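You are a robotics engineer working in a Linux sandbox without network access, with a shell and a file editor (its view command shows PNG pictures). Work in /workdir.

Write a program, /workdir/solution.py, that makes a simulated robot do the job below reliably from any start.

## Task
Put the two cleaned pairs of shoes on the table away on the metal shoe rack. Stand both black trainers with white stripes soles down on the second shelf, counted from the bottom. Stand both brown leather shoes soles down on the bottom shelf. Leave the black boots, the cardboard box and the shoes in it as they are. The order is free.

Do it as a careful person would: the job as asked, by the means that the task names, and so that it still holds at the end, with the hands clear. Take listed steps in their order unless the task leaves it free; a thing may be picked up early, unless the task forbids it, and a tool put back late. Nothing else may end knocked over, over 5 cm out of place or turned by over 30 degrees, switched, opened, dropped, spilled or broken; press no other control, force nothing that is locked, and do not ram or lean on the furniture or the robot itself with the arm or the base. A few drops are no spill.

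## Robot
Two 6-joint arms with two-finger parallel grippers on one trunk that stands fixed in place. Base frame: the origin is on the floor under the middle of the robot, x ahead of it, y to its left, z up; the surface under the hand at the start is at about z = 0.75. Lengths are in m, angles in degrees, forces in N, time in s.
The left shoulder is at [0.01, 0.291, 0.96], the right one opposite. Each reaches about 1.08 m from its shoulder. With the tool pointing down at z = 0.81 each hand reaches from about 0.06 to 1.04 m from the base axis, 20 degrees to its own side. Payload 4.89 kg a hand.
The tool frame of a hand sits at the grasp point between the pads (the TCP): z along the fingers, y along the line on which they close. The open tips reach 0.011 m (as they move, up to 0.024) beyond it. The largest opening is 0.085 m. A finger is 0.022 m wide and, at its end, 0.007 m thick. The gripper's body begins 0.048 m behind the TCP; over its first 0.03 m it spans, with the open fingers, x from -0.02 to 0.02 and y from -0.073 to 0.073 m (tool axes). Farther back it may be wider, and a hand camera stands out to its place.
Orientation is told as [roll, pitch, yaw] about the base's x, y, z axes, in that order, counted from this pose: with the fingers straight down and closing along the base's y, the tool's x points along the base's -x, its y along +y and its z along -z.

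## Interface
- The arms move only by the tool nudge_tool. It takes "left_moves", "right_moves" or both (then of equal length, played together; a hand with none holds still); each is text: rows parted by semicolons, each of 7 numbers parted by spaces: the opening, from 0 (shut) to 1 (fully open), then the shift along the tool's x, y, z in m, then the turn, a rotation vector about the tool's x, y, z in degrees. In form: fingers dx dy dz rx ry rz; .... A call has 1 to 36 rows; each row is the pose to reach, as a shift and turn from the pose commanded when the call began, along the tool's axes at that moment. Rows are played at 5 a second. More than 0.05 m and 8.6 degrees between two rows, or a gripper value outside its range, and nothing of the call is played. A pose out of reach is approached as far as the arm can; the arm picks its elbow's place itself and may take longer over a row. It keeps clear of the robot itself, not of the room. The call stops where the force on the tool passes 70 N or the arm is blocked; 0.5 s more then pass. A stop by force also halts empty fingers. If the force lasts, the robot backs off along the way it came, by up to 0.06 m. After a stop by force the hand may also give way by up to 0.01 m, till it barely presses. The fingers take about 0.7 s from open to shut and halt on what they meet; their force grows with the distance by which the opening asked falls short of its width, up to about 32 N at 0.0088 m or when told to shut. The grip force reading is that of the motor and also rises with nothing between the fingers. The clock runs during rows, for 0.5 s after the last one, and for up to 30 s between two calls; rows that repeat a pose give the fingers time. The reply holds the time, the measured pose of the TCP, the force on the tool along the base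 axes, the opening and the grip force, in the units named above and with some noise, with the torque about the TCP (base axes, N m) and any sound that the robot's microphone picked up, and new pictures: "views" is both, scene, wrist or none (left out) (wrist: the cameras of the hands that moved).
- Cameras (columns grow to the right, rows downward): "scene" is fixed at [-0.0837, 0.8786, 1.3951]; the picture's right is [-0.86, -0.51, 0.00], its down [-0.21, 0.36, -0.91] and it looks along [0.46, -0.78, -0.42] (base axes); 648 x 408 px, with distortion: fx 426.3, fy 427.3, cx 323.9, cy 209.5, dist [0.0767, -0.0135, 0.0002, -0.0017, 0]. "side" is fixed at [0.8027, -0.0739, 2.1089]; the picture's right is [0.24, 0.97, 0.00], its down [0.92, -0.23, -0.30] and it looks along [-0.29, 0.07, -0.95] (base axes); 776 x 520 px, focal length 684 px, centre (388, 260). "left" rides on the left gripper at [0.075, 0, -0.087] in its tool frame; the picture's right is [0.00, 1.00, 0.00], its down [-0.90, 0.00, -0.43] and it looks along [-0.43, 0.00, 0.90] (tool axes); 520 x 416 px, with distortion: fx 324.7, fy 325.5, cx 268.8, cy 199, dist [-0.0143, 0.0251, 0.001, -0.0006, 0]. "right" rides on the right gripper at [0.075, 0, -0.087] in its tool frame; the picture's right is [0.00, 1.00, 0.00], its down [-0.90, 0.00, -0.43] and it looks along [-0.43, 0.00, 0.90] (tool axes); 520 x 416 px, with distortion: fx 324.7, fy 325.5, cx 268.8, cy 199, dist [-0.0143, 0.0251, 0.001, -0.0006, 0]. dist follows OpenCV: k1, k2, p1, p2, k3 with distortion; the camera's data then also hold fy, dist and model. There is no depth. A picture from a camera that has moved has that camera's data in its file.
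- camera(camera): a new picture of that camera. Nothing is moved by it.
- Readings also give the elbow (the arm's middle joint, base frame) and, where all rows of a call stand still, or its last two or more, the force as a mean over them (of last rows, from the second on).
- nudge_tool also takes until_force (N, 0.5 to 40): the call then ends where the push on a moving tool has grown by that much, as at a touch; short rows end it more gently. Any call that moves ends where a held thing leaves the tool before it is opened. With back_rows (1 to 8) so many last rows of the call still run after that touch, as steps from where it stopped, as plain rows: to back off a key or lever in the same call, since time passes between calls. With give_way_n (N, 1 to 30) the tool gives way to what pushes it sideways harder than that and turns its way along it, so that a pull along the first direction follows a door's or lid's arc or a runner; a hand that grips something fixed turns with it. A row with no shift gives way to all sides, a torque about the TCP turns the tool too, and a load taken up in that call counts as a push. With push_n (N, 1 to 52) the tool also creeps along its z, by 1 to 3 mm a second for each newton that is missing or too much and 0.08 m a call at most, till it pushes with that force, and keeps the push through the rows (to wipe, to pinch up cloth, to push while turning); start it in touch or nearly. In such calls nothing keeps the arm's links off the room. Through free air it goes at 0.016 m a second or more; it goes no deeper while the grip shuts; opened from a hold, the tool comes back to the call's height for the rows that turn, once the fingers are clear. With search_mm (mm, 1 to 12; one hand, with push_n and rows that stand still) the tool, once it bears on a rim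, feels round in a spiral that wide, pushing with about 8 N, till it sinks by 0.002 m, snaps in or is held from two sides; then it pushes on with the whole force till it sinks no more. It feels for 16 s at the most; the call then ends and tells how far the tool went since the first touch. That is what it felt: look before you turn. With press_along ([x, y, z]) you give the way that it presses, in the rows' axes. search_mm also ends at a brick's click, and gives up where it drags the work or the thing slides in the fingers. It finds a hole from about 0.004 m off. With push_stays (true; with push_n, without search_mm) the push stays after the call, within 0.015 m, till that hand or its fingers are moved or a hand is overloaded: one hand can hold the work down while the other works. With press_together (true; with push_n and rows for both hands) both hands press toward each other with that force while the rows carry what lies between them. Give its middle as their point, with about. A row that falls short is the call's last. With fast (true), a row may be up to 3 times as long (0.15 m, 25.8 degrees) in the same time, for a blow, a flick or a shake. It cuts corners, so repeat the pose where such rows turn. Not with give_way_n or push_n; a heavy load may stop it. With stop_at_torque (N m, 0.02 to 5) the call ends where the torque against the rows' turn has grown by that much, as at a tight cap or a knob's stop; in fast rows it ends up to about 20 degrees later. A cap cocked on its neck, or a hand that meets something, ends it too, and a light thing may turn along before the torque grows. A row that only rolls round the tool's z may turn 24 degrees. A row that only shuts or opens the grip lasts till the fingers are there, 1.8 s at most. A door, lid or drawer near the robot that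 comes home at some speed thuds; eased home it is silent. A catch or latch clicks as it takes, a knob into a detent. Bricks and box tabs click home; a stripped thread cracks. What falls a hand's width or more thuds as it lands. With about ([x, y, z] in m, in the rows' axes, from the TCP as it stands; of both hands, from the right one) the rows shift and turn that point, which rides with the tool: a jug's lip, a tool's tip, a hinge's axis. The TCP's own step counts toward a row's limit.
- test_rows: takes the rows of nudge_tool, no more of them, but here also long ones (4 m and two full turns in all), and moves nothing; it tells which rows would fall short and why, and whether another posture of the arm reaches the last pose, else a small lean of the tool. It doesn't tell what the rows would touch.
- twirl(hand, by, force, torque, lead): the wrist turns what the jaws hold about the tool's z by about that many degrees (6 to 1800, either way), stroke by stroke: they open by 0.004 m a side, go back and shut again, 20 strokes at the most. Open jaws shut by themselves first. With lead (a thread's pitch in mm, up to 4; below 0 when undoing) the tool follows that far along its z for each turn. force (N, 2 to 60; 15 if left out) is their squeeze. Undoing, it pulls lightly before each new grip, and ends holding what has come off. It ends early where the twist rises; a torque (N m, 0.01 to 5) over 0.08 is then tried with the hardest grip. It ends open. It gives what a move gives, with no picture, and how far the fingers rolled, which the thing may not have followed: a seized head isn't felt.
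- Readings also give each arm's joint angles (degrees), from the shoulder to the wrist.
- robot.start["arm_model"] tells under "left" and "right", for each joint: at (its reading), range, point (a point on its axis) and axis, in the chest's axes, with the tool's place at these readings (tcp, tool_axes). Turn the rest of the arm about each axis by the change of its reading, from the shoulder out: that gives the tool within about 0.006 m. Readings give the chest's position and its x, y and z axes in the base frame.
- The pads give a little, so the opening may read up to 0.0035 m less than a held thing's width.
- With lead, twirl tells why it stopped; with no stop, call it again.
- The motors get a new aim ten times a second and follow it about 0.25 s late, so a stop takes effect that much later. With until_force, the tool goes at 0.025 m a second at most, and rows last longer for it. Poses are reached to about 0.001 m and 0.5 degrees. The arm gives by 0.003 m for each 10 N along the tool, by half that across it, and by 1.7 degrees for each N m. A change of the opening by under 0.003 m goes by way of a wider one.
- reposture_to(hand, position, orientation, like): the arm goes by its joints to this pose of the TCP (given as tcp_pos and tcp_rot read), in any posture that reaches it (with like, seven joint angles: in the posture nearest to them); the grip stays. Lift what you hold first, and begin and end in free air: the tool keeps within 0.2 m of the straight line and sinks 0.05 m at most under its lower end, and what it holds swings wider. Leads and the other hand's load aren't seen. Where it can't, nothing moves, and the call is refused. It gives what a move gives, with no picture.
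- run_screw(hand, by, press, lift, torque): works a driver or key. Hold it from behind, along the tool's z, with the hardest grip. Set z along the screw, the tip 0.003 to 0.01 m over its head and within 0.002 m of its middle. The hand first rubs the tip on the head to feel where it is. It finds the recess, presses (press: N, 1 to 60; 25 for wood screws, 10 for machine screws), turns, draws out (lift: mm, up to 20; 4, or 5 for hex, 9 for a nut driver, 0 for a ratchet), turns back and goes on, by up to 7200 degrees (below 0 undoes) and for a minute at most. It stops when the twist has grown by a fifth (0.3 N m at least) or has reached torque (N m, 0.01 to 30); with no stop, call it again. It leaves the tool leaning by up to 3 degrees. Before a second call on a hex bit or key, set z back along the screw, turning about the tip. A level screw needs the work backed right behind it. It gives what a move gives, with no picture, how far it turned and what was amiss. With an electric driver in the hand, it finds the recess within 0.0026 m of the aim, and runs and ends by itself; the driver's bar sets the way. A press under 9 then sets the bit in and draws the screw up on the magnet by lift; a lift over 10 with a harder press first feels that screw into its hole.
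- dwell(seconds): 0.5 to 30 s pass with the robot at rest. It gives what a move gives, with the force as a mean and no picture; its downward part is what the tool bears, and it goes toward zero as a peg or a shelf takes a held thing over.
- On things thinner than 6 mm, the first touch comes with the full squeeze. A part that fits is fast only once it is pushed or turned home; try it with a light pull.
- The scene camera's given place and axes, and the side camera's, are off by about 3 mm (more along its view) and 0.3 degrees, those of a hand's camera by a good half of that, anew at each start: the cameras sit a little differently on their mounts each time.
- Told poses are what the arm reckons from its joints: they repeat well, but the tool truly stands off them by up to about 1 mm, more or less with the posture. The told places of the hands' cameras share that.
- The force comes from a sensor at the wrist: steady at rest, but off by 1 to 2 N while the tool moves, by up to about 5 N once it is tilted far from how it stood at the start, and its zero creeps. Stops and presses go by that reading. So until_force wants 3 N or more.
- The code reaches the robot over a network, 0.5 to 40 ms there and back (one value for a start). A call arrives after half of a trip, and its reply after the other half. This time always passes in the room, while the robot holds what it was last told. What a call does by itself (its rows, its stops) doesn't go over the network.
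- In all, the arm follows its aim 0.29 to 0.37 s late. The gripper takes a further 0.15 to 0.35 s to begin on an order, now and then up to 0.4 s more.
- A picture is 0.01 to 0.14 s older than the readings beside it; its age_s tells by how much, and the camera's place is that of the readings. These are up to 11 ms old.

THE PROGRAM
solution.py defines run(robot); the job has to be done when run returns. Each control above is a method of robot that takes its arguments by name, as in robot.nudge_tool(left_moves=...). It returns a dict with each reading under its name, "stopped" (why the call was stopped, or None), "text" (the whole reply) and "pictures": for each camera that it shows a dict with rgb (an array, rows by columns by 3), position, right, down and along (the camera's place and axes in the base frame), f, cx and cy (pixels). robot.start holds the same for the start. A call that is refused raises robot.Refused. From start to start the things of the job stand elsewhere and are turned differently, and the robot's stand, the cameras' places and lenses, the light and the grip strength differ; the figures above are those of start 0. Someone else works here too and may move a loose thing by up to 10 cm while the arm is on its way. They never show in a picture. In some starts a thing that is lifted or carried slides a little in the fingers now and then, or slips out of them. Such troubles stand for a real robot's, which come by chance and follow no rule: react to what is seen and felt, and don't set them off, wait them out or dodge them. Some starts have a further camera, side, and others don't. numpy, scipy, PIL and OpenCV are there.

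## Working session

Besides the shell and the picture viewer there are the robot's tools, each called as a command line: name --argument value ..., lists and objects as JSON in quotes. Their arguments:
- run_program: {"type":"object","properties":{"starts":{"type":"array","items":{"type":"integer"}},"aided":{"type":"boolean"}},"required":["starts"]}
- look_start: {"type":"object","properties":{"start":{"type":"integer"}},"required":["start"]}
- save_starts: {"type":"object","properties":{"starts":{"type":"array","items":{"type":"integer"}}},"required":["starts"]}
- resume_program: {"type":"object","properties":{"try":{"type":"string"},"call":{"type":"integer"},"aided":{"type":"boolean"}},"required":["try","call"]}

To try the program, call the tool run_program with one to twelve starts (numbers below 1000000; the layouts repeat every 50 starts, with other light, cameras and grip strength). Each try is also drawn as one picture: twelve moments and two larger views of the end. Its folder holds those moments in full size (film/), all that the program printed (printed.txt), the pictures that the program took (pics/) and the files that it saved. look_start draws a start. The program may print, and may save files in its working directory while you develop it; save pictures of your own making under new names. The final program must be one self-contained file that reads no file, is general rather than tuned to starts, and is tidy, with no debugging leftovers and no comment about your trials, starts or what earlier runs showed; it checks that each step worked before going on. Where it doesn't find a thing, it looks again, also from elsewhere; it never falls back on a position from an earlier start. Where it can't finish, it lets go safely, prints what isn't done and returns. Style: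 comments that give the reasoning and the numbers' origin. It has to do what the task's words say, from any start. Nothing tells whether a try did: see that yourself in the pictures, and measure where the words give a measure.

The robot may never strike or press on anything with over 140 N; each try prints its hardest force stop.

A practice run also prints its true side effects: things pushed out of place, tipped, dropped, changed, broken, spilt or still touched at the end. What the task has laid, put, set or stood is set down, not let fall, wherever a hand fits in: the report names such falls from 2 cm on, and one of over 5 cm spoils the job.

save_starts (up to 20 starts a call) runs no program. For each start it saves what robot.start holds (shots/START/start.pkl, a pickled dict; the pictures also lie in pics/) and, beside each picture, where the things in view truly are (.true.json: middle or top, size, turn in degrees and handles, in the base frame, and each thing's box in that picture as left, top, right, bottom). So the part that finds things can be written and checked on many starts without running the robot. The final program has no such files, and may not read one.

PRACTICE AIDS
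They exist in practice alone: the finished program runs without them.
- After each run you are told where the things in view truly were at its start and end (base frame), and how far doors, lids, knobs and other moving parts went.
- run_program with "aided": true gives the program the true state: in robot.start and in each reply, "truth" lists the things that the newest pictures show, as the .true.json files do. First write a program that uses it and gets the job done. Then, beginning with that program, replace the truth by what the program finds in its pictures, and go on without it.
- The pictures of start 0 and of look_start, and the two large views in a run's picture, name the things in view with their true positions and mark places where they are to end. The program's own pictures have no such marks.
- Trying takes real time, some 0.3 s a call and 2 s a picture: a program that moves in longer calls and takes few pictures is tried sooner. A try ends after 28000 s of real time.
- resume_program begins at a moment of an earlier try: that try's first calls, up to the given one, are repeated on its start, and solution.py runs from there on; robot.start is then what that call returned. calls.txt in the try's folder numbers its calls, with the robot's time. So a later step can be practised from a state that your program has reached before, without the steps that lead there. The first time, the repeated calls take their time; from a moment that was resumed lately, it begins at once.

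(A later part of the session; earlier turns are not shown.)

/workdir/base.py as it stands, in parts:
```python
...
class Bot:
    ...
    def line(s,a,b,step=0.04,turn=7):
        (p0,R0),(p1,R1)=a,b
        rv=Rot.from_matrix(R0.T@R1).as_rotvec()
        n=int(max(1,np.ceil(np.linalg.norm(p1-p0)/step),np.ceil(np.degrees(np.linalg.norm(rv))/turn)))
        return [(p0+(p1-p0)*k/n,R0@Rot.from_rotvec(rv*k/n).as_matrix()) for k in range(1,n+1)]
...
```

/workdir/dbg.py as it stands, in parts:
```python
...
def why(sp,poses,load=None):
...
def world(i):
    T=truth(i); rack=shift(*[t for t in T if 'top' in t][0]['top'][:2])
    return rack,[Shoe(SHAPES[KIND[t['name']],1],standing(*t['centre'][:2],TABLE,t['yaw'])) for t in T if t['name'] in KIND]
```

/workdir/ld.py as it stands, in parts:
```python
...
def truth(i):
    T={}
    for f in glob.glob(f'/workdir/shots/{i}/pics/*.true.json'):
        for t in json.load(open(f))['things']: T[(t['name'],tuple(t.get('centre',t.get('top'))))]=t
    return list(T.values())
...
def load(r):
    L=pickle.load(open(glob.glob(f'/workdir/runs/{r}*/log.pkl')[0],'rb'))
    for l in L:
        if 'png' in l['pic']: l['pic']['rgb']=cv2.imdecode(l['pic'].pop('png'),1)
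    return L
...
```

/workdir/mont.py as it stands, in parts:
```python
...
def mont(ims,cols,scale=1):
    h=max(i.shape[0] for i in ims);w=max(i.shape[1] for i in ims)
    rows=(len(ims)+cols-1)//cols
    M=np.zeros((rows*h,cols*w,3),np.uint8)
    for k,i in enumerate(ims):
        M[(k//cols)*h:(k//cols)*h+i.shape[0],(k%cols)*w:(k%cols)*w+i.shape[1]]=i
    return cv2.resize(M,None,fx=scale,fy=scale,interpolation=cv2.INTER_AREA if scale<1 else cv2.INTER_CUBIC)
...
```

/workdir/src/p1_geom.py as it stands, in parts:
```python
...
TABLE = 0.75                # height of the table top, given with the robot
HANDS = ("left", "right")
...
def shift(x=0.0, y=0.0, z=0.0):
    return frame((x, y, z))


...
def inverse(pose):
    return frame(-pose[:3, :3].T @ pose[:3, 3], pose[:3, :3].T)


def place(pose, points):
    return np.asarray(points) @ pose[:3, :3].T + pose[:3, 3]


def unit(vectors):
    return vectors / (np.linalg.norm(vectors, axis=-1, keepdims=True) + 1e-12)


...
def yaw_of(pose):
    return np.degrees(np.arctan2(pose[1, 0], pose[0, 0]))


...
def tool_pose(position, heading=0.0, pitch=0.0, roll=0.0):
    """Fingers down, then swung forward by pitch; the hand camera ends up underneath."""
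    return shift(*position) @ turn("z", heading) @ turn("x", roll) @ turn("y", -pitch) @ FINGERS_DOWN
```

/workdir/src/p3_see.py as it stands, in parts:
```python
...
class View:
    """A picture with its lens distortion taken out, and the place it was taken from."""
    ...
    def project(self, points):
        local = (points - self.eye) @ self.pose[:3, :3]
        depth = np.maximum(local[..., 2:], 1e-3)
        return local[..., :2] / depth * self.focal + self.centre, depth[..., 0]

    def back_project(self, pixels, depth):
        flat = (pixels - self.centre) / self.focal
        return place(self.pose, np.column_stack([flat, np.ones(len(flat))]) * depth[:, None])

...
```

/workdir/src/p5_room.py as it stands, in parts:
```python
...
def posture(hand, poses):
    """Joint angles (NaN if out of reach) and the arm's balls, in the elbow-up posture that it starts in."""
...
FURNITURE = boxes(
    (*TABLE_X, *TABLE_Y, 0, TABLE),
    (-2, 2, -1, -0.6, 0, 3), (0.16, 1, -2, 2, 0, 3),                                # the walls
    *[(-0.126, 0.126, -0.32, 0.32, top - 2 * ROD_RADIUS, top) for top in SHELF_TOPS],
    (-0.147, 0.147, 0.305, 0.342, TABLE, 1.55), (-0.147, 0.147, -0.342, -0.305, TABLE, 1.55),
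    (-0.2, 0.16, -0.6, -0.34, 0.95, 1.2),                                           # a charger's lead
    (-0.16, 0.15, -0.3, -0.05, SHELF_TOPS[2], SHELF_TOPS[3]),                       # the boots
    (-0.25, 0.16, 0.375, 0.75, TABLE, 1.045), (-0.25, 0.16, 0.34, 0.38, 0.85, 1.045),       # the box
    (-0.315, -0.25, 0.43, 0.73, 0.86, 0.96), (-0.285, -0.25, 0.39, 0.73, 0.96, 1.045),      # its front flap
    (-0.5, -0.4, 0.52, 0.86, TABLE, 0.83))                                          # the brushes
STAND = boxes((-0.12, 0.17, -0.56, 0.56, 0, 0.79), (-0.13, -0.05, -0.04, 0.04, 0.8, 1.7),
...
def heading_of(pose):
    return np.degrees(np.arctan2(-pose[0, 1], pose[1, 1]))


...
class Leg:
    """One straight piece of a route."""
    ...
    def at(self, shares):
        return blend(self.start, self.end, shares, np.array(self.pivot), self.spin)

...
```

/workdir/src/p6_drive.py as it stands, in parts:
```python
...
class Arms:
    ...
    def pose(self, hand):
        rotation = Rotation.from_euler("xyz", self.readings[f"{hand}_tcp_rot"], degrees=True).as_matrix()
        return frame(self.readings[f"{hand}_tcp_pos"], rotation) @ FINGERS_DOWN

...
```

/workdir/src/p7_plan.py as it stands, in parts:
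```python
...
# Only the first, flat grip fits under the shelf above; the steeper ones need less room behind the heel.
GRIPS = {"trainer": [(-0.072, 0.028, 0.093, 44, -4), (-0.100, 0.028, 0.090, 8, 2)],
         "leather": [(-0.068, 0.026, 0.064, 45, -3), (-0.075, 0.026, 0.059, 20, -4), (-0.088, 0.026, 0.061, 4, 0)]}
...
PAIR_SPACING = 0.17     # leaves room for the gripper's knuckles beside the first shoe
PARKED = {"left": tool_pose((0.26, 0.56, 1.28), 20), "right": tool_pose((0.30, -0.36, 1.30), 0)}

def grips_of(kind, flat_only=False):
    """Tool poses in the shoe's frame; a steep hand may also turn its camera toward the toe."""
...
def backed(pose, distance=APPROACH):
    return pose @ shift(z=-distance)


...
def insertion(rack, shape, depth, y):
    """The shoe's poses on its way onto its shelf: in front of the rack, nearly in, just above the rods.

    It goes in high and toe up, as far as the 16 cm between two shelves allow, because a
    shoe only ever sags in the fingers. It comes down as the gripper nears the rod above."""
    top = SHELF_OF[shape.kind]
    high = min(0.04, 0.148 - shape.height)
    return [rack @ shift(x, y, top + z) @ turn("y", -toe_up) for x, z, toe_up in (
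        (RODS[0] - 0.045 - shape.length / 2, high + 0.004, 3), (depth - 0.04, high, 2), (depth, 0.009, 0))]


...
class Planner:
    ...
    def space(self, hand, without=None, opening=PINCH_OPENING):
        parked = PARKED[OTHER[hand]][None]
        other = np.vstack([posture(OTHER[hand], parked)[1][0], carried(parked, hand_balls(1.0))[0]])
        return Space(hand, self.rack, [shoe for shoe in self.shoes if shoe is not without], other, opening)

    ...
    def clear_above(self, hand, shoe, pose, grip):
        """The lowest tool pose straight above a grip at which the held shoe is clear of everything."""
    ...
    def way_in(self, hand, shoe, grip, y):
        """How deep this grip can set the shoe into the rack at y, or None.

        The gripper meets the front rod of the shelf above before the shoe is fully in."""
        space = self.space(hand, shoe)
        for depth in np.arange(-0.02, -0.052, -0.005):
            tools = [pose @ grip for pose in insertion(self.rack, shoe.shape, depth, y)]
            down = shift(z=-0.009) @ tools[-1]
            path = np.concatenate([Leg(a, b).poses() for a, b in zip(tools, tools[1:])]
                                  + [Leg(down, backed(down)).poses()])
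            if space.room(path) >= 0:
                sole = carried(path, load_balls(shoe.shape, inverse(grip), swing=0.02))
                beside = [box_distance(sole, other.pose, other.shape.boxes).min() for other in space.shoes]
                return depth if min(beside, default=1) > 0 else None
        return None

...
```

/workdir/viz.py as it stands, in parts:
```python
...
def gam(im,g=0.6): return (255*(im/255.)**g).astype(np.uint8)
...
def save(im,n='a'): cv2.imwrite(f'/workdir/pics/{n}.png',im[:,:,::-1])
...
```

```bash
cd /workdir && cat src/dev_aided.py src/dev_log.py ld.py dbg.py plantest.py build.sh viz.py
```

```text
KIND={'black trainer':'trainer','leather shoe':'leather'}
def true_shoes(truth):
    return [(Shoe(SHAPES[KIND[t['name']],1],standing(t['centre'][0],t['centre'][1],t['centre'][2]-t['size'][2]/2,t['yaw'])),t) for t in truth if t['name'] in KIND]
def show(t):
    L,W,H=t['size']; T=np.radians(t['tilt']); e=t['foot_top_z'][1]-t['foot_top_z'][0]-H*np.cos(T)
    a=np.linspace(0,np.pi/2 if t['tilt']>40 else np.arctan2(L,W),50); k=np.argmin(abs(L*np.sin(T)*np.sin(a)+W*np.sin(T)*np.cos(a)-e))
    return f"p{t['tilt']*np.sin(a[k]):.0f} r{t['tilt']*np.cos(a[k]):.0f}"
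class Aided(Job):
    def locate_rack(self):
        TAG[0]='rack'; vs=self.rack_views()
        t=[t for v in vs for t in v.truth if t['name']=='bottom rack shelf'][0]
        self.rack=shift(*t['top'][:2])
    def survey(self):
        TAG[0]='table'; vs=self.table_views(); TAG[0]='scene'; vs.append(self.arms.view('scene'))
        D={tuple(t['centre']):(s,t) for v in vs for s,t in true_shoes(v.truth)}
        for s,t in D.values():
            if t['tilt']>10: print('TILTED',t)
        self.shoes=[s for s,t in D.values() if t['tilt']<=10]
    def check_place(self,plan):
        TAG[0]='pre'; v=self.arms.view(plan.hand); TAG[0]='x'
        c=[s for s,t in true_shoes(v.truth or []) if s.kind==plan.shoe.kind and gap(s.pose,plan.shoe.pose)[0]<0.12] or [s for s,t in true_shoes(self.arms.view('scene').truth) if s.kind==plan.shoe.kind]
        s=min(c,key=lambda s:gap(s.pose,plan.shoe.pose)[0]); d,a=gap(s.pose,plan.shoe.pose)
        if d>0.015 or a>8: raise Setback(f'moved {d:.3f} {a:.0f}')
        plan.shoe.pose=s.pose
    def note(self,plan,grip,tag):
        h=plan.hand; f,m=self.arms.wrench(h); E=self.arms.pose(h)@inverse(grip) if tag!='released' else plan.goal
        TAG[0]=tag; vs=[self.arms.view(h)]; LOG[-1].update(expect=E,kind=plan.shoe.kind)
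        if tag=='entry':
            TAG[0]='load'; v=self.look_at_load(plan,Shoe(plan.shoe.shape,E))
            if v: vs.append(v); LOG[-1].update(expect=E,kind=plan.shoe.kind)
            else: print('no look')
        e=Shoe(plan.shoe.shape,E)
        def cands(): return [(s,t) for v in vs for s,t in true_shoes(v.truth) if s.kind==plan.shoe.kind and np.linalg.norm(t['centre']-e.middle)<0.08]
        if not cands():
            TAG[0]=tag+'_scene'; vs.append(self.arms.view('scene')); LOG[-1].update(expect=E,kind=plan.shoe.kind)
        txt=f'  {tag:8s} w{self.arms.width(h):.4f} g{self.arms.readings[h+"_grip_force"]} F{(f-self.empty[0]).round(1)} M{((m-self.empty[1])@E[:3,:3]).round(2)}'
        for s,t in cands()[:1]:
            txt+=f' d{((t["centre"]-e.middle)@E[:3,:3]*1000).round()} yaw{wrap(t["yaw"]-yaw_of(E)):.0f} {show(t)}'
            if tag=='released': plan.shoe.pose=s.pose
        print(txt)
        if tag!='released' and self.arms.width(h)<0.003: raise Setback('LOST')
def run(robot):
    try: Aided(robot).do()
    finally: dump()
import pickle, time, os
LOG=[]
_view=Arms.view
TAG=['']
def _logged(self,camera):
    r=self.robot.camera(camera=camera)
    LOG.append(dict(tag=TAG[0],cam=camera,pic=r['pictures'][camera],truth=r.get('truth'),read={k:v for k,v in self.readings.items() if k not in('pictures','truth','arm_model')}))
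    view=View(r['pictures'][camera])
    for hand in HANDS: view.hide(self.balls(hand))
    view.truth=r.get('truth')
    return view
Arms.view=_logged
def dump():
    for l in LOG:
        if 'rgb' in l['pic']: l['pic']=dict(l['pic']); l['pic']['png']=cv2.imencode('.png',l['pic'].pop('rgb'))[1]
    pickle.dump(LOG,open('log.pkl','wb'))
import glob,json,pickle
for _f in sorted(glob.glob('/workdir/src/p[0-9]*.py')): exec(compile(open(_f).read(),_f,'exec'),globals())
from viz import save,mont,gam,load,rect
def truth(i):
    T={}
    for f in glob.glob(f'/workdir/shots/{i}/pics/*.true.json'):
        for t in json.load(open(f))['things']: T[(t['name'],tuple(t.get('centre',t.get('top'))))]=t
    return list(T.values())
def overlay(v,items,scale=2,crop=True,g=0.6):
    im=cv2.resize(gam(v.rgb,g),None,fx=scale,fy=scale,interpolation=cv2.INTER_CUBIC)
    import copy; w=copy.copy(v); w.focal=v.focal*scale; w.centre=(v.centre+0.5)*scale-0.5; w.size=im.shape[:2]
    allm=np.zeros(w.size,bool)
    for sh,pose in items:
        idx=w.render(sh,pose); lab=np.where(idx>=0,sh.parts[idx],0); allm|=idx>=0
        e=(lab!=np.roll(lab,1,0))|(lab!=np.roll(lab,1,1)); im[e]=im[e]*0.4+np.array([0,150,0])
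    if crop and allm.any():
        ys,xs=np.nonzero(allm); cy,cx=(ys.min()+ys.max())//2,(xs.min()+xs.max())//2; n=max(np.ptp(ys),np.ptp(xs))+40
        im=cv2.resize(cv2.getRectSubPix(im,(int(n),int(n)),(float(cx),float(cy))),(480,480),interpolation=cv2.INTER_AREA)
    return im
def load(r):
    L=pickle.load(open(glob.glob(f'/workdir/runs/{r}*/log.pkl')[0],'rb'))
    for l in L:
        if 'png' in l['pic']: l['pic']['rgb']=cv2.imdecode(l['pic'].pop('png'),1)
    return L
def mkview(l):
    class R: start=l['read']
    a=Arms(R); v=View(l['pic'])
    for h in HANDS: v.hide(a.balls(h))
    return v
KIND={'black trainer':'trainer','leather shoe':'leather'}
from ld import *
def why(sp,poses,load=None):
    poses=np.reshape(poses,(-1,4,4)); j,arm=posture(sp.hand,poses)
    bad=~((j>JOINT_RANGE[:,0])&(j<JOINT_RANGE[:,1]))
    if bad.any(): return f'joint {j[bad.any(1)][0].round()}'
    held=hand_balls(sp.opening)+(0,0,0,HAND_MARGIN); nh=len(held)
    hb=held if load is None else np.vstack([held,load]); held=carried(poses,hb)
    mv=np.concatenate([arm[:,3:]+(0,0,0,ARM_MARGIN),held],1); na=arm.shape[1]-3
    res=[]
    def nm(k): return f'arm{k+3}' if k<na else ('hand' if k-na<nh else 'load')+str(hb[k-na,:3].round(3))
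    for name,pose,B in [('F',sp.rack,FURNITURE),('S',np.eye(4),STAND)]+[(s.kind,s.pose,s.shape.boxes) for s in sp.shoes]:
        for i in range(len(B)):
            d=box_distance(mv[:,:,None],pose,B[i:i+1]).min(0); res.append((round(d.min(),3),f'{name}{i}',nm(d.argmin())))
    res.append((round(ball_distance(held,arm[:,:INNER_ARM]).min()-0.015,3),'self',''))
    res.append((round(ball_distance(mv,sp.other_arm[None]).min()-0.025,3),'other',''))
    return [f'{a} {b} {c}' for a,b,c in sorted(res)[:2]]
def world(i):
    T=truth(i); rack=shift(*[t for t in T if 'top' in t][0]['top'][:2])
    return rack,[Shoe(SHAPES[KIND[t['name']],1],standing(*t['centre'][:2],TABLE,t['yaw'])) for t in T if t['name'] in KIND]
from ld import *
import time,sys
for i in range(30):
    T=truth(i); rack=shift(*[t for t in T if 'top' in t][0]['top'][:2])
    shoes=[Shoe(SHAPES[KIND[t['name']],1],standing(*t['centre'][:2],TABLE,t['yaw'])) for t in T if t['name'] in KIND]
    out=[];t0=time.time()
    for k in range(12):
        p=Planner(rack,shoes).next_plan()
        if not p: break
        g=inverse(rack)@p.goal
        out.append(f'{p.shoe.kind[0]}{yaw_of(p.shoe.pose):.0f}{p.hand[0].upper()}'+(f'>[{g[0,3]*1000:.0f},{g[1,3]*100:.0f}]' if p.on_rack else f'~{yaw_of(g):.0f}'))
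        p.shoe.pose=p.goal
    print(i,'OK ' if all(is_put_away(rack,s) for s in shoes) else 'BAD',f'{time.time()-t0:.0f}s',' '.join(out),flush=True)
#!/bin/bash
cd /workdir
cat src/p[0-9]*.py > solution.py
case $1 in
 final) ;;
 log) cat src/dev_log.py src/dev_run.py >> solution.py;;
 *) cat src/dev_log.py src/dev_$1.py >> solution.py;;
esac
python3 -m py_compile solution.py
import numpy as np,cv2,pickle
from base import Rz
from mont import mont
def proj(pic,P):
    P=np.asarray(P,float); d=P-pic['position']
    z=d@pic['along']; x=d@pic['right']/z; y=d@pic['down']/z
    if 'dist' in pic:
        k1,k2,p1,p2,_=pic['dist']; r2=x*x+y*y; k=1+k1*r2+k2*r2*r2
        x,y=x*k+2*p1*x*y+p2*(r2+2*x*x), y*k+p1*(r2+2*y*y)+2*p2*x*y
    return np.stack([pic['f']*x+pic['cx'],pic.get('fy',pic['f'])*y+pic['cy']],-1)
def ray(pic,uv):
    K=np.array([[pic['f'],0,pic['cx']],[0,pic.get('fy',pic['f']),pic['cy']],[0,0,1]])
    x,y=cv2.undistortPoints(np.array([[uv]],float),K,np.array(pic.get('dist',np.zeros(5))))[0,0]
    d=pic['along']+x*pic['right']+y*pic['down']; return d/np.linalg.norm(d)
def tri(obs):
    A=np.zeros((3,3));b=np.zeros(3)
    for pic,uv in obs:
        d=ray(pic,uv);M=np.eye(3)-np.outer(d,d);A+=M;b+=M@pic['position']
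    p=np.linalg.solve(A,b); return p,[np.round(proj(pic,p)-uv,1) for pic,uv in obs]
def gam(im,g=0.6): return (255*(im/255.)**g).astype(np.uint8)
def rect(pic,o,u,v,ur,vr,res,step=0.02,g=0.6):
    us=np.arange(ur[0],ur[1],res); vs=np.arange(vr[1],vr[0],-res)
    P=np.array(o)+us[None,:,None]*np.array(u)+vs[:,None,None]*np.array(v)
    uv=proj(pic,P).astype(np.float32)
    im=gam(cv2.remap(pic['rgb'],uv[...,0],uv[...,1],cv2.INTER_CUBIC),g)
    ov=im.copy()
    for a in np.arange(np.ceil(ur[0]/step),ur[1]/step):
        c=int(round((a*step-ur[0])/res)); cv2.line(ov,(c,0),(c,im.shape[0]),(0,255,0),1)
    for a in np.arange(np.ceil(vr[0]/step),vr[1]/step):
        c=int(round((vr[1]-a*step)/res)); cv2.line(ov,(0,c),(im.shape[1],c),(0,255,0),1)
    im=cv2.addWeighted(im,0.7,ov,0.3,0)
    for a in np.arange(np.ceil(ur[0]/step),ur[1]/step):
        c=int(round((a*step-ur[0])/res)); cv2.putText(im,f'{a*step*100:.0f}',(c+1,11),0,0.4,(255,255,0),1)
    for a in np.arange(np.ceil(vr[0]/step),vr[1]/step):
        c=int(round((vr[1]-a*step)/res)); cv2.putText(im,f'{a*step*100:.0f}',(1,c-1),0,0.4,(255,255,0),1)
    return im
def save(im,n='a'): cv2.imwrite(f'/workdir/pics/{n}.png',im[:,:,::-1])
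def load(r): return pickle.load(open(f'/workdir/runs/{r}/log.pkl','rb'))
```

View /workdir/start0/pics/000_scene.png

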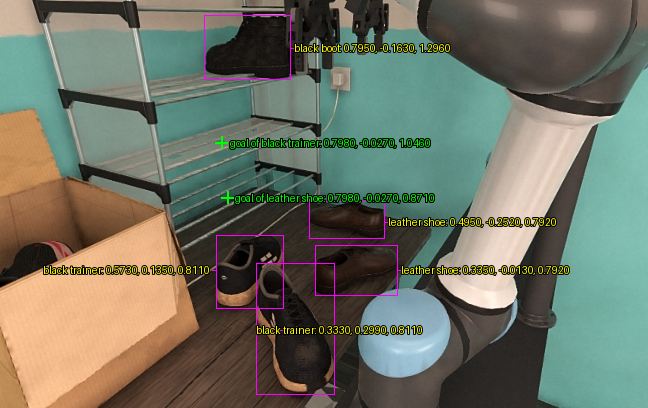

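View /workdir/start0/pics/000_side.png

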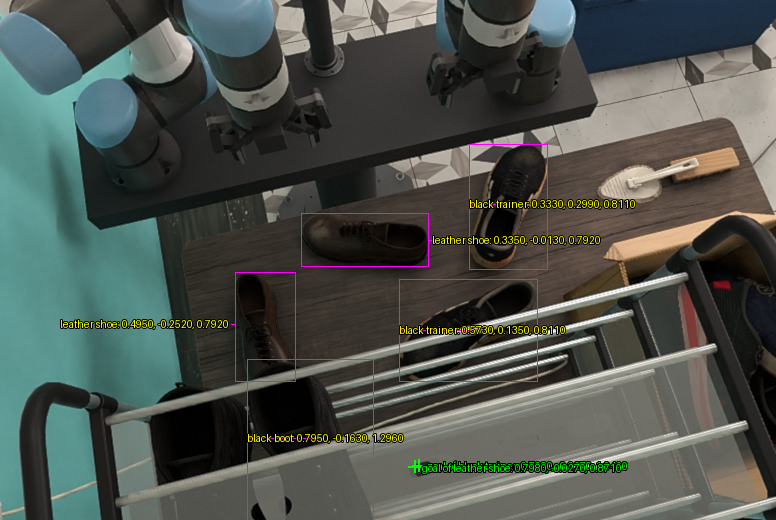

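```bash
cd /workdir && cat > t.py <<'E'
from ld import *
L=load('005')
print([(i,l['tag'],l['cam']) for i,l in enumerate(L)])
L4=load('004')
print([(i,l['tag'],l['cam']) for i,l in enumerate(L4)])
print([t for t in truth(1)])
E
python3 t.py; cat mont.py
```

```text
[(0, '38,-25', 'left'), (1, '38,-5', 'left'), (2, '38,25', 'left'), (3, '38,45', 'left'), (4, '80,25', 'left'), (5, '128,30', 'left'), (6, '128,0', 'left'), (7, '128,-25', 'left'), (8, '60,-10', 'left'), (9, '0,0', 'left'), (10, '-52,-25', 'left'), (11, '-52,0', 'left'), (12, '-52,25', 'left'), (13, '-52,45', 'left'), (14, '-100,15', 'left'), (15, '-142,10', 'left'), (16, '-142,-25', 'left'), (17, '-60,-10', 'left'), (18, 'rack', 'left'), (19, 'rack', 'left'), (20, 'rack', 'left'), (21, 'rack', 'left'), (22, 'rack', 'left'), (23, '', 'scene'), (24, '', 'side'), (25, 'half', 'left'), (26, '', 'scene'), (27, '', 'side'), (28, 'gripper', 'right'), (29, 'gripper', 'right'), (30, 'shut', 'left'), (31, 'gripper', 'right')]
[(0, '0,-25', 'right'), (1, '0,-5', 'right'), (2, '0,25', 'right'), (3, '0,42', 'right'), (4, '-40,25', 'right'), (5, '-84,25', 'right'), (6, '-84,-5', 'right'), (7, '-84,-25', 'right'), (8, '-40,-5', 'right'), (9, '0,-5', 'right'), (10, '45,0', 'right'), (11, '45,30', 'right'), (12, '96,30', 'right'), (13, '96,0', 'right'), (14, '140,0', 'right'), (15, '165,10', 'right'), (16, '96,-25', 'right'), (17, '0,-25', 'right'), (18, 'rack', 'right'), (19, 'rack', 'right'), (20, 'rack', 'right'), (21, 'rack', 'right'), (22, 'rack', 'right'), (23, 'rack', 'right'), (24, '', 'scene'), (25, '', 'side')]
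[{'name': 'black trainer', 'centre': [0.773, 0.135, 0.811], 'size': [0.29, 0.117, 0.122], 'yaw': -76.0, 'tilt': 0, 'foot_top_z': [0.75, 0.872], 'box': [204, 249, 333, 316]}, {'name': 'second rack shelf', 'top': [0.998, -0.027, 1.046], 'size': [0.61, 0.3], 'yaw': -90.0}, {'name': 'black trainer', 'centre': [0.53, 0.296, 0.811], 'size': [0.29, 0.117, 0.122], 'yaw': 38.0, 'tilt': 0, 'foot_top_z': [0.75, 0.872], 'box': [291, 116, 392, 240]}, {'name': 'leather shoe', 'centre': [0.525, 0.009, 0.792], 'size': [0.267, 0.098, 0.084], 'yaw': -84.0, 'tilt': 0, 'foot_top_z': [0.75, 0.834], 'box': [132, 154, 266, 205]}, {'name': 'bottom rack shelf', 'top': [0.998, -0.027, 0.871], 'size': [0.61, 0.3], 'yaw': -90.0}, {'name': 'leather shoe', 'centre': [0.695, -0.252, 0.792], 'size': [0.267, 0.098, 0.084], 'yaw': 0.0, 'tilt': 0, 'foot_top_z': [0.75, 0.834], 'box': [43, 193, 117, 296]}]
import pickle,numpy as np,cv2,sys
def mont(ims,cols,scale=1):
    h=max(i.shape[0] for i in ims);w=max(i.shape[1] for i in ims)
    rows=(len(ims)+cols-1)//cols
    M=np.zeros((rows*h,cols*w,3),np.uint8)
    for k,i in enumerate(ims):
        M[(k//cols)*h:(k//cols)*h+i.shape[0],(k%cols)*w:(k%cols)*w+i.shape[1]]=i
    return cv2.resize(M,None,fx=scale,fy=scale,interpolation=cv2.INTER_AREA if scale<1 else cv2.INTER_CUBIC)
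if __name__=='__main__':
    for cam in ['scene','left','right']:
        ims=[pickle.load(open(f'shots/{i}/start.pkl','rb'))['pictures'][cam]['rgb'] for i in range(12)]
        cv2.imwrite(f'pics/m_{cam}.png',mont(ims,3 if cam=='scene' else 4,0.9)[:,:,::-1])
```

```bash
cd /workdir && cat > t.py <<'E'
from ld import *
L=load('005')
rack=shift(0.998,-0.027)
def drawbox(v,im,pose,B,col=(0,255,0)):
    for b in B:
        C=np.array([[b[i,0],b[j,1],b[k,2]] for i in (0,1) for j in (0,1) for k in (0,1)])
        for a in range(8):
            for c in range(a):
                if bin(a^c).count('1')==1:
                    P=place(pose,C[a]+(C[c]-C[a])*np.linspace(0,1,12)[:,None]); p,d=v.project(P)
                    for q,r,dd,de in zip(p,p[1:],d,d[1:]):
                        if dd>0.05 and de>0.05: cv2.line(im,tuple(q.astype(int).tolist()),tuple(r.astype(int).tolist()),col,1)
ims=[]
for i in (18,19,20,21,22,23):
    v=View(L[i]['pic']); im=gam(v.rgb,0.7); drawbox(v,im,rack,FURNITURE[11:15]); ims.append(im); print(v.eye.round(2))
save(mont(ims,3))
E
python3 t.py
```

```text
[0.38 0.3  1.34]
[0.44 0.41 1.34]
[0.39 0.45 1.12]
[0.4  0.14 1.12]
[0.4  0.1  1.14]
[0.14 1.3  1.43]
```

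View /workdir/pics/a.png

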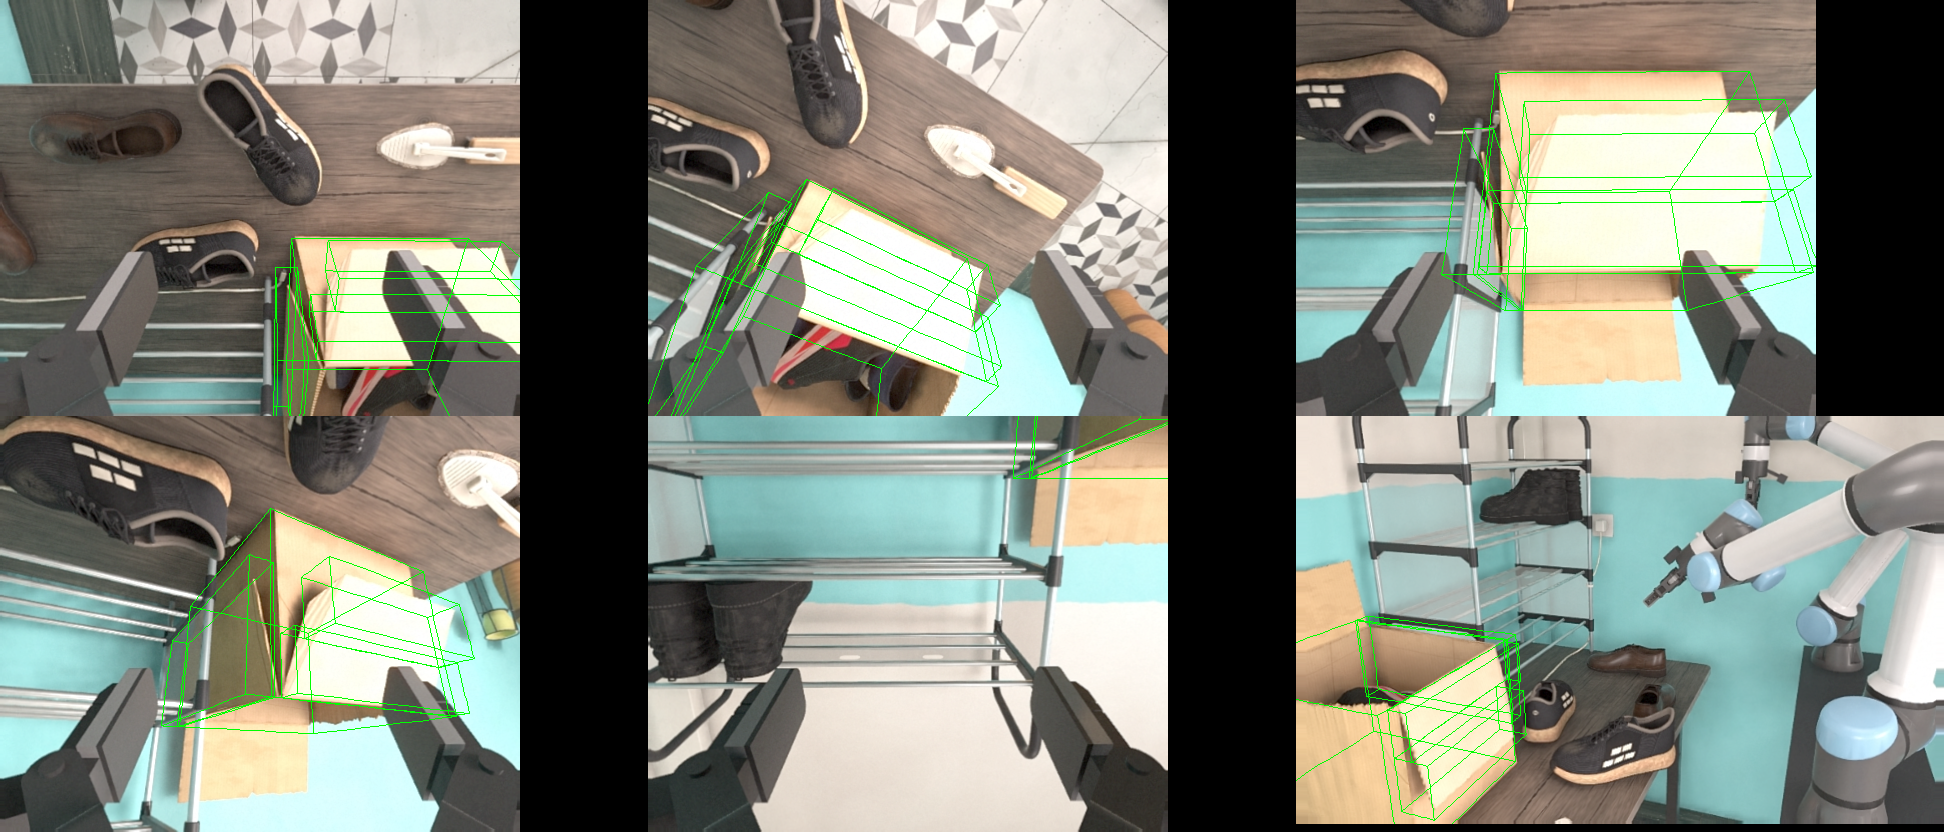

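```bash
cd /workdir && cat > t.py <<'E'
from ld import *
L=load('005')
ims=[]
for i,(x,y) in ((18,(250,220)),(20,(150,100)),(21,(190,120))):
    v=View(L[i]['pic']); im=gam(v.rgb,0.8)[y:y+190,x:x+150]; im=cv2.resize(im,None,fx=4,fy=4,interpolation=cv2.INTER_CUBIC)
    for k in range(0,190,10):
        cv2.putText(im,str(y+k),(0,4*k+4),0,0.35,(0,255,0)); cv2.putText(im,str(x+k),(4*k-8,10),0,0.35,(0,255,0))
        for j in range(0,150,10): cv2.circle(im,(4*j+2,4*k+2),1,(0,255,0))
    ims.append(im)
save(mont(ims,3))
E
python3 t.py
```

```text
(no output)
```

View /workdir/pics/a.png

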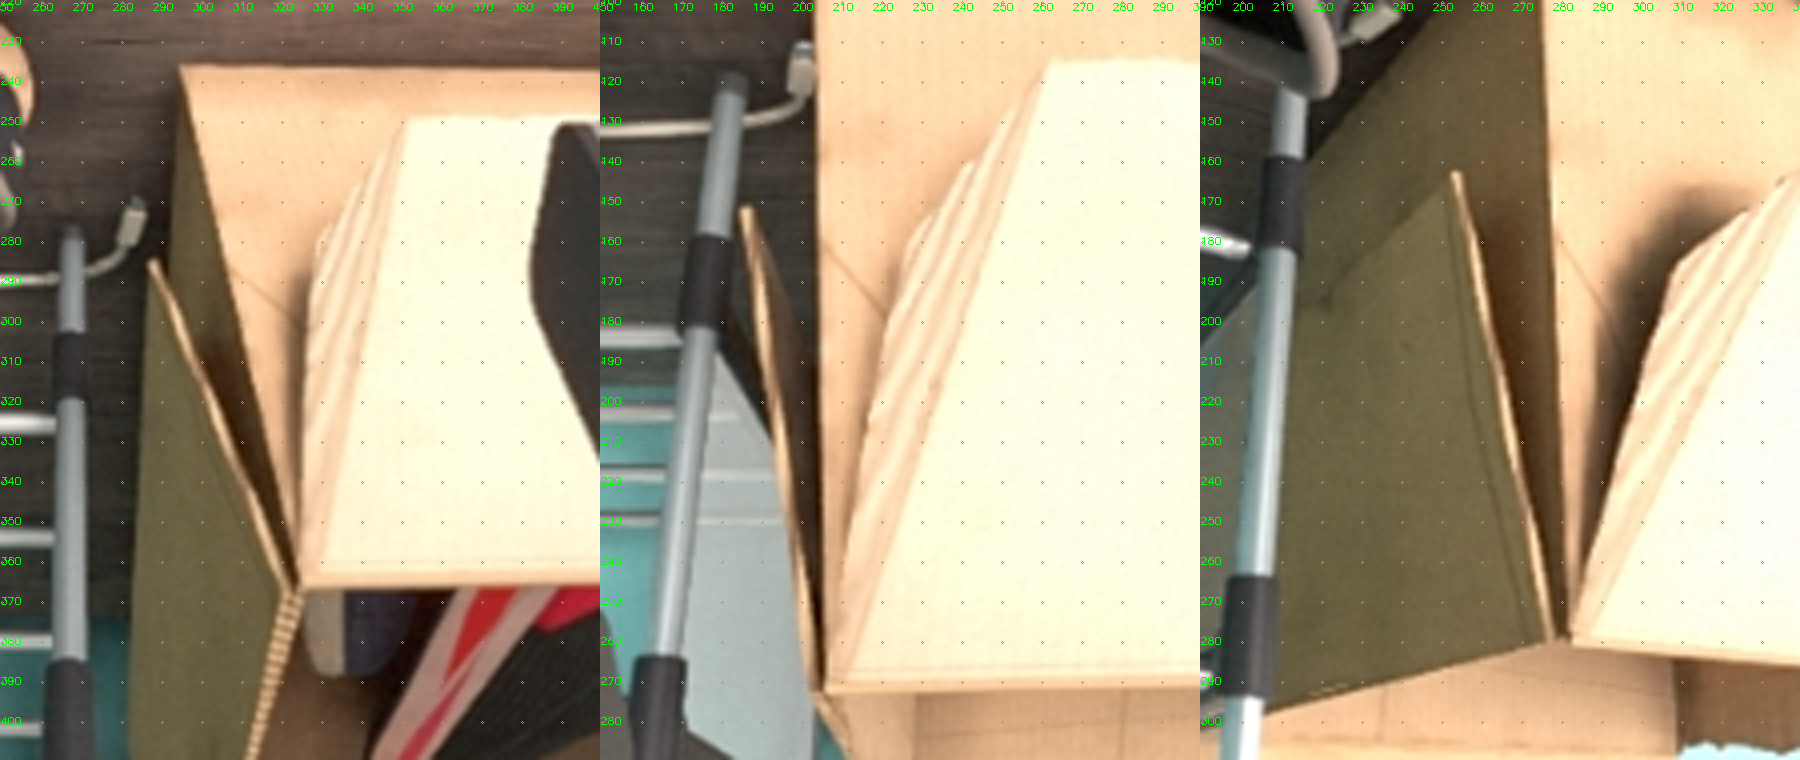

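```bash
cd /workdir && cat > t.py <<'E'
from ld import *
L=load('005'); V=[View(L[i]['pic']) for i in (18,20,21)]
def tri(px):
    A=np.zeros((3,3));b=np.zeros(3)
    for v,uv in zip(V,px):
        d=unit(v.back_project(np.array([uv],float),np.ones(1))[0]-v.eye);M=np.eye(3)-np.outer(d,d);A+=M;b+=M@v.eye
    p=np.linalg.solve(A,b); return (p-(0.998,-0.027,0)).round(3),[(v.project(p)[0]-uv).round(1) for v,uv in zip(V,px)]
print('flap tip',tri([(287,284),(185.5,151),(253,162)]))
print('top corner',tri([(323,366),(205,272),(280,280)]))
print('front flap tip',tri([(351,249),(262,114),(345,160)]))
print('front flap fold',tri([(328,280),(226,180),(308,186)]))
E
python3 t.py
```

```text
flap tip (array([-0.226,  0.36 ,  0.869]), [array([-0.3,  0.7]), array([-0.1, -0.4]), array([ 0.7, -0.2])])
top corner (array([-0.229,  0.401,  1.038]), [array([-0.2,  0.5]), array([-0.1, -0.3]), array([ 0.4, -0.1])])
front flap tip (array([-0.305,  0.468,  0.872]), [array([0.2, 0.8]), array([-0.5,  1.2]), array([ 0.9, -1.6])])
front flap fold (array([-0.275,  0.422,  0.926]), [array([-0.2,  4. ]), array([ -3.2, -12. ]), array([1.8, 6.8])])
```

```bash
cd /workdir && python3 - <<'E'
import re
p='src/p5_room.py'; s=open(p).read()
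a=s.index("    (-0.25, 0.16, 0.375, 0.75, TABLE, 1.045)"); b=s.index("    (-0.5, -0.4, 0.52")
s=s[:a]+"""    (-0.25, 0.16, 0.357, 0.75, TABLE, 0.95), (-0.24, 0.16, 0.378, 0.75, 0.95, 1.042),       # the box
    (-0.308, -0.24, 0.42, 0.73, 0.865, 0.95), (-0.27, -0.24, 0.4, 0.73, 0.95, 1.042),       # its front flap
"""+s[b:]
open(p,'w').write(s)
p='src/p7_plan.py'; s=open(p).read()
s=s.replace('(-0.100, 0.028, 0.090, 8, 2)]','(-0.100, 0.028, 0.090, 10, 2), (-0.105, 0.028, 0.090, 0, 4)]')
s=s.replace('(depth, 0.009, 0))]','(depth, 0.006, 0))]').replace('shift(z=-0.009) @ tools[-1]','shift(z=-0.006) @ tools[-1]')
s=s.replace('"left": tool_pose((0.26, 0.56, 1.28), 20)','"left": tool_pose((0.2, 0.72, 1.28), 45)')
open(p,'w').write(s)
E
cat > t.py <<'E'
from dbg import *
for h in HANDS: print(posture(h,PARKED[h][None])[0].round())
E
python3 t.py; timeout 550 python3 plantest.py
```

```text
[[-89. -21.  86.  65.  90. -44.]]
[[-19. -31.  87.  56.  90. -19.]]
0 BAD 22s l-111R~0 l0R>[-50,8] t146L~0 t0R>[-40,8] l0R~0 l0R>[-50,-8]
1 BAD 62s t38L>[-40,8] l-84L>[-50,-8]
2 BAD 60s t112L>[-40,8] l0R>[-50,-8]
3 BAD 46s t50L>[-40,8] l0R>[-50,-8]
4 OK  11s l0R>[-50,9] l0R>[-50,-8] t-158L~0 t0R>[-40,0] t-90L~0 t0L>[-40,17]
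5 BAD 37s t-97L>[-40,8] l0R>[-50,-8]
6 BAD 50s t-100L>[-40,8] l0R>[-50,-8]
7 BAD 47s t127R>[-40,8] l0R>[-50,-8]
8 BAD 13s l-64R>[-50,8] l0R>[-50,-8] t156L~-60 t-60L>[-40,8]
9 BAD 13s t72L>[-40,8] l0R>[-50,-8] l0R>[-50,16]
10 BAD 57s t98L>[-40,8] l0R>[-50,-8]
11 BAD 63s t0L>[-40,8] l-71R>[-50,-8]
12 BAD 8s l-7R>[-50,8] l0R>[-50,-8] t-157L~-60 t-60L>[-40,8]
13 BAD 13s l0R>[-50,8] l0R>[-50,-8] t-36L~0 t0R>[-40,8]
14 BAD 21s t71L>[-40,8] l0R>[-50,-8] l177R~0 l0R>[-50,16]
15 BAD 13s l-86R>[-50,8] l0R>[-50,-8] t-137L~-60 t-60L>[-40,8]
```

```bash
cd /workdir && cat > t.py <<'E'
from dbg import *
for i in (0,1,2):
    rack,shoes=world(i); print(i,rack[:2,3])
    for s in shoes: print('  ',s.kind,(inverse(rack)@s.pose)[:2,3].round(3),round(yaw_of(s.pose)))
    s=[s for s in shoes if s.kind=='trainer' and abs(yaw_of(s.pose)+76)<1][0]
    P=Planner(rack,[s])
    for h in HANDS:
      for g in grips_of(s.kind):
        t=s.pose@g; sp=P.space(h,s)
        print(h,g[:3,3].round(3),round(heading_of(t)),why(sp,Leg(backed(t),t).at([0,.35,.7,1])), P.clear_above(h,s,s.pose,g) is not None)
E
python3 t.py
```

```text
0 [ 0.798 -0.027]
   trainer [-0.225  0.162] -76
   trainer [-0.465  0.326] 146
   leather [-0.463  0.014] -111
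   leather [-0.303 -0.225] 0
left [-0.072  0.028  0.093] -80 ['-0.062 F14 arm26', '-0.043 F12 arm27'] False
left [-0.072 -0.028  0.093] -72 ['-0.023 F14 arm25', '-0.017 F11 hand[ 0.     0.05  -0.068]'] False
left [-0.1    0.028  0.09 ] -74 ['-0.021 F11 hand[ 0.082  0.    -0.098]', '-0.001 F12 hand[ 0.082  0.    -0.098]'] False
left [-0.1    0.028  0.09 ] 106 ['0.01 F11 hand[-0.043  0.    -0.092]', '0.015 F7 hand[ 0.    -0.05  -0.068]'] True
left [-0.1   -0.028  0.09 ] -78 ['0.005 F14 hand[ 0.082  0.    -0.098]', '0.008 F11 hand[ 0.082  0.    -0.098]'] True
left [-0.1   -0.028  0.09 ] 102 ['0.026 F11 hand[-0.043  0.    -0.092]', '0.03 F12 arm27'] True
left [-0.105  0.028  0.09 ] -72 ['-0.014 F11 hand[ 0.082  0.    -0.098]', '0.009 F14 arm18'] True
left [-0.105  0.028  0.09 ] 108 ['0.009 F14 arm18', '0.016 F7 hand[ 0.    -0.05  -0.068]'] True
left [-0.105 -0.028  0.09 ] -80 ['0.008 F11 hand[ 0.082  0.    -0.098]', '0.02 F12 hand[ 0.082  0.    -0.098]'] True
left [-0.105 -0.028  0.09 ] 100 ['0.023 F14 arm18', '0.037 F11 hand[-0.043  0.    -0.113]'] True
right [-0.072  0.028  0.093] -80 joint [ 54.  nan  nan  nan 123. 146.] False
right [-0.072 -0.028  0.093] -72 joint [ 56.  nan  nan  nan 120. 135.] False
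right [-0.1    0.028  0.09 ] -74 ['-0.021 F11 hand[ 0.082  0.    -0.098]', '-0.001 F12 hand[ 0.082  0.    -0.098]'] False
right [-0.1    0.028  0.09 ] 106 ['0.01 F11 hand[-0.043  0.    -0.092]', '0.015 F7 hand[ 0.    -0.05  -0.068]'] True
right [-0.1   -0.028  0.09 ] -78 ['0.005 F14 hand[ 0.082  0.    -0.098]', '0.008 F11 hand[ 0.082  0.    -0.098]'] True
right [-0.1   -0.028  0.09 ] 102 ['0.026 F11 hand[-0.043  0.    -0.092]', '0.03 F12 arm27'] True
right [-0.105  0.028  0.09 ] -72 ['-0.014 F11 hand[ 0.082  0.    -0.098]', '0.011 F12 hand[ 0.082  0.    -0.098]'] True
right [-0.105  0.028  0.09 ] 108 ['0.016 F7 hand[ 0.    -0.05  -0.068]', '0.025 F11 hand[-0.043  0.    -0.092]'] True
right [-0.105 -0.028  0.09 ] -80 ['0.008 F11 hand[ 0.082  0.    -0.098]', '0.02 F12 hand[ 0.082  0.    -0.098]'] True
right [-0.105 -0.028  0.09 ] 100 ['0.03 F5 arm19', '0.037 F11 hand[-0.043  0.    -0.113]'] True
1 [ 0.998 -0.027]
   trainer [-0.225  0.162] -76
   trainer [-0.468  0.323] 38
   leather [-0.473  0.036] -84
   leather [-0.303 -0.225] 0
left [-0.072  0.028  0.093] -80 ['-0.062 F14 arm26', '-0.043 F12 arm27'] False
left [-0.072 -0.028  0.093] -72 ['-0.023 F14 arm25', '-0.017 F11 hand[ 0.     0.05  -0.068]'] False
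left [-0.1    0.028  0.09 ] -74 ['-0.021 F11 hand[ 0.082  0.    -0.098]', '-0.001 F12 hand[ 0.082  0.    -0.098]'] False
left [-0.1    0.028  0.09 ] 106 ['0.01 F11 hand[-0.043  0.    -0.092]', '0.015 F7 hand[ 0.    -0.05  -0.068]'] True
left [-0.1   -0.028  0.09 ] -78 ['0.005 F14 hand[ 0.082  0.    -0.098]', '0.008 F11 hand[ 0.082  0.    -0.098]'] True
left [-0.1   -0.028  0.09 ] 102 ['0.026 F11 hand[-0.043  0.    -0.092]', '0.03 F12 arm27'] True
left [-0.105  0.028  0.09 ] -72 ['-0.014 F11 hand[ 0.082  0.    -0.098]', '0.011 F12 hand[ 0.082  0.    -0.098]'] True
left [-0.105  0.028  0.09 ] 108 ['0.013 F14 arm18', '0.016 F7 hand[ 0.    -0.05  -0.068]'] True
left [-0.105 -0.028  0.09 ] -80 ['0.008 F11 hand[ 0.082  0.    -0.098]', '0.02 F12 hand[ 0.082  0.    -0.098]'] True
left [-0.105 -0.028  0.09 ] 100 ['0.027 F14 arm18', '0.037 F11 hand[-0.043  0.    -0.113]'] True
right [-0.072  0.028  0.093] -80 joint [ 46.  nan  nan  nan 127. 137.] False
right [-0.072 -0.028  0.093] -72 joint [ 47.  nan  nan  nan 125. 126.] False
right [-0.1    0.028  0.09 ] -74 joint [ 39.  nan  nan  nan 102. 113.] False
right [-0.1    0.028  0.09 ] 106 joint [ 39.  nan  nan  nan 102. -67.] False
right [-0.1   -0.028  0.09 ] -78 joint [ 38.  nan  nan  nan  96. 116.] False
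right [-0.1   -0.028  0.09 ] 102 joint [ 38.  nan  nan  nan  96. -64.] False
right [-0.105  0.028  0.09 ] -72 joint [ 36.  nan  nan  nan  92. 108.] False
right [-0.105  0.028  0.09 ] 108 joint [ 36.  nan  nan  nan  92. -72.] False
right [-0.105 -0.028  0.09 ] -80 joint [ 35.  nan  nan  nan  87. 115.] False
right [-0.105 -0.028  0.09 ] 100 joint [ 35.  nan  nan  nan  87. -65.] False
2 [ 0.998 -0.027]
   trainer [-0.225  0.162] -76
   trainer [-0.486  0.351] 112
   leather [-0.458 -0.124] 0
   leather [-0.303 -0.225] 0
left [-0.072  0.028  0.093] -80 ['-0.062 F14 arm26', '-0.043 F12 arm27'] False
left [-0.072 -0.028  0.093] -72 ['-0.023 F14 arm25', '-0.017 F11 hand[ 0.     0.05  -0.068]'] False
left [-0.1    0.028  0.09 ] -74 ['-0.021 F11 hand[ 0.082  0.    -0.098]', '-0.001 F12 hand[ 0.082  0.    -0.098]'] False
left [-0.1    0.028  0.09 ] 106 ['0.01 F11 hand[-0.043  0.    -0.092]', '0.015 F7 hand[ 0.    -0.05  -0.068]'] True
left [-0.1   -0.028  0.09 ] -78 ['0.005 F14 hand[ 0.082  0.    -0.098]', '0.008 F11 hand[ 0.082  0.    -0.098]'] True
left [-0.1   -0.028  0.09 ] 102 ['0.026 F11 hand[-0.043  0.    -0.092]', '0.03 F12 arm27'] True
left [-0.105  0.028  0.09 ] -72 ['-0.014 F11 hand[ 0.082  0.    -0.098]', '0.011 F12 hand[ 0.082  0.    -0.098]'] True
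left [-0.105  0.028  0.09 ] 108 ['0.013 F14 arm18', '0.016 F7 hand[ 0.    -0.05  -0.068]'] True
left [-0.105 -0.028  0.09 ] -80 ['0.008 F11 hand[ 0.082  0.    -0.098]', '0.02 F12 hand[ 0.082  0.    -0.098]'] True
left [-0.105 -0.028  0.09 ] 100 ['0.027 F14 arm18', '0.037 F11 hand[-0.043  0.    -0.113]'] True
right [-0.072  0.028  0.093] -80 joint [ 46.  nan  nan  nan 127. 137.] False
right [-0.072 -0.028  0.093] -72 joint [ 47.  nan  nan  nan 125. 126.] False
right [-0.1    0.028  0.09 ] -74 joint [ 39.  nan  nan  nan 102. 113.] False
right [-0.1    0.028  0.09 ] 106 joint [ 39.  nan  nan  nan 102. -67.] False
right [-0.1   -0.028  0.09 ] -78 joint [ 38.  nan  nan  nan  96. 116.] False
right [-0.1   -0.028  0.09 ] 102 joint [ 38.  nan  nan  nan  96. -64.] False
right [-0.105  0.028  0.09 ] -72 joint [ 36.  nan  nan  nan  92. 108.] False
right [-0.105  0.028  0.09 ] 108 joint [ 36.  nan  nan  nan  92. -72.] False
right [-0.105 -0.028  0.09 ] -80 joint [ 35.  nan  nan  nan  87. 115.] False
right [-0.105 -0.028  0.09 ] 100 joint [ 35.  nan  nan  nan  87. -65.] False
```

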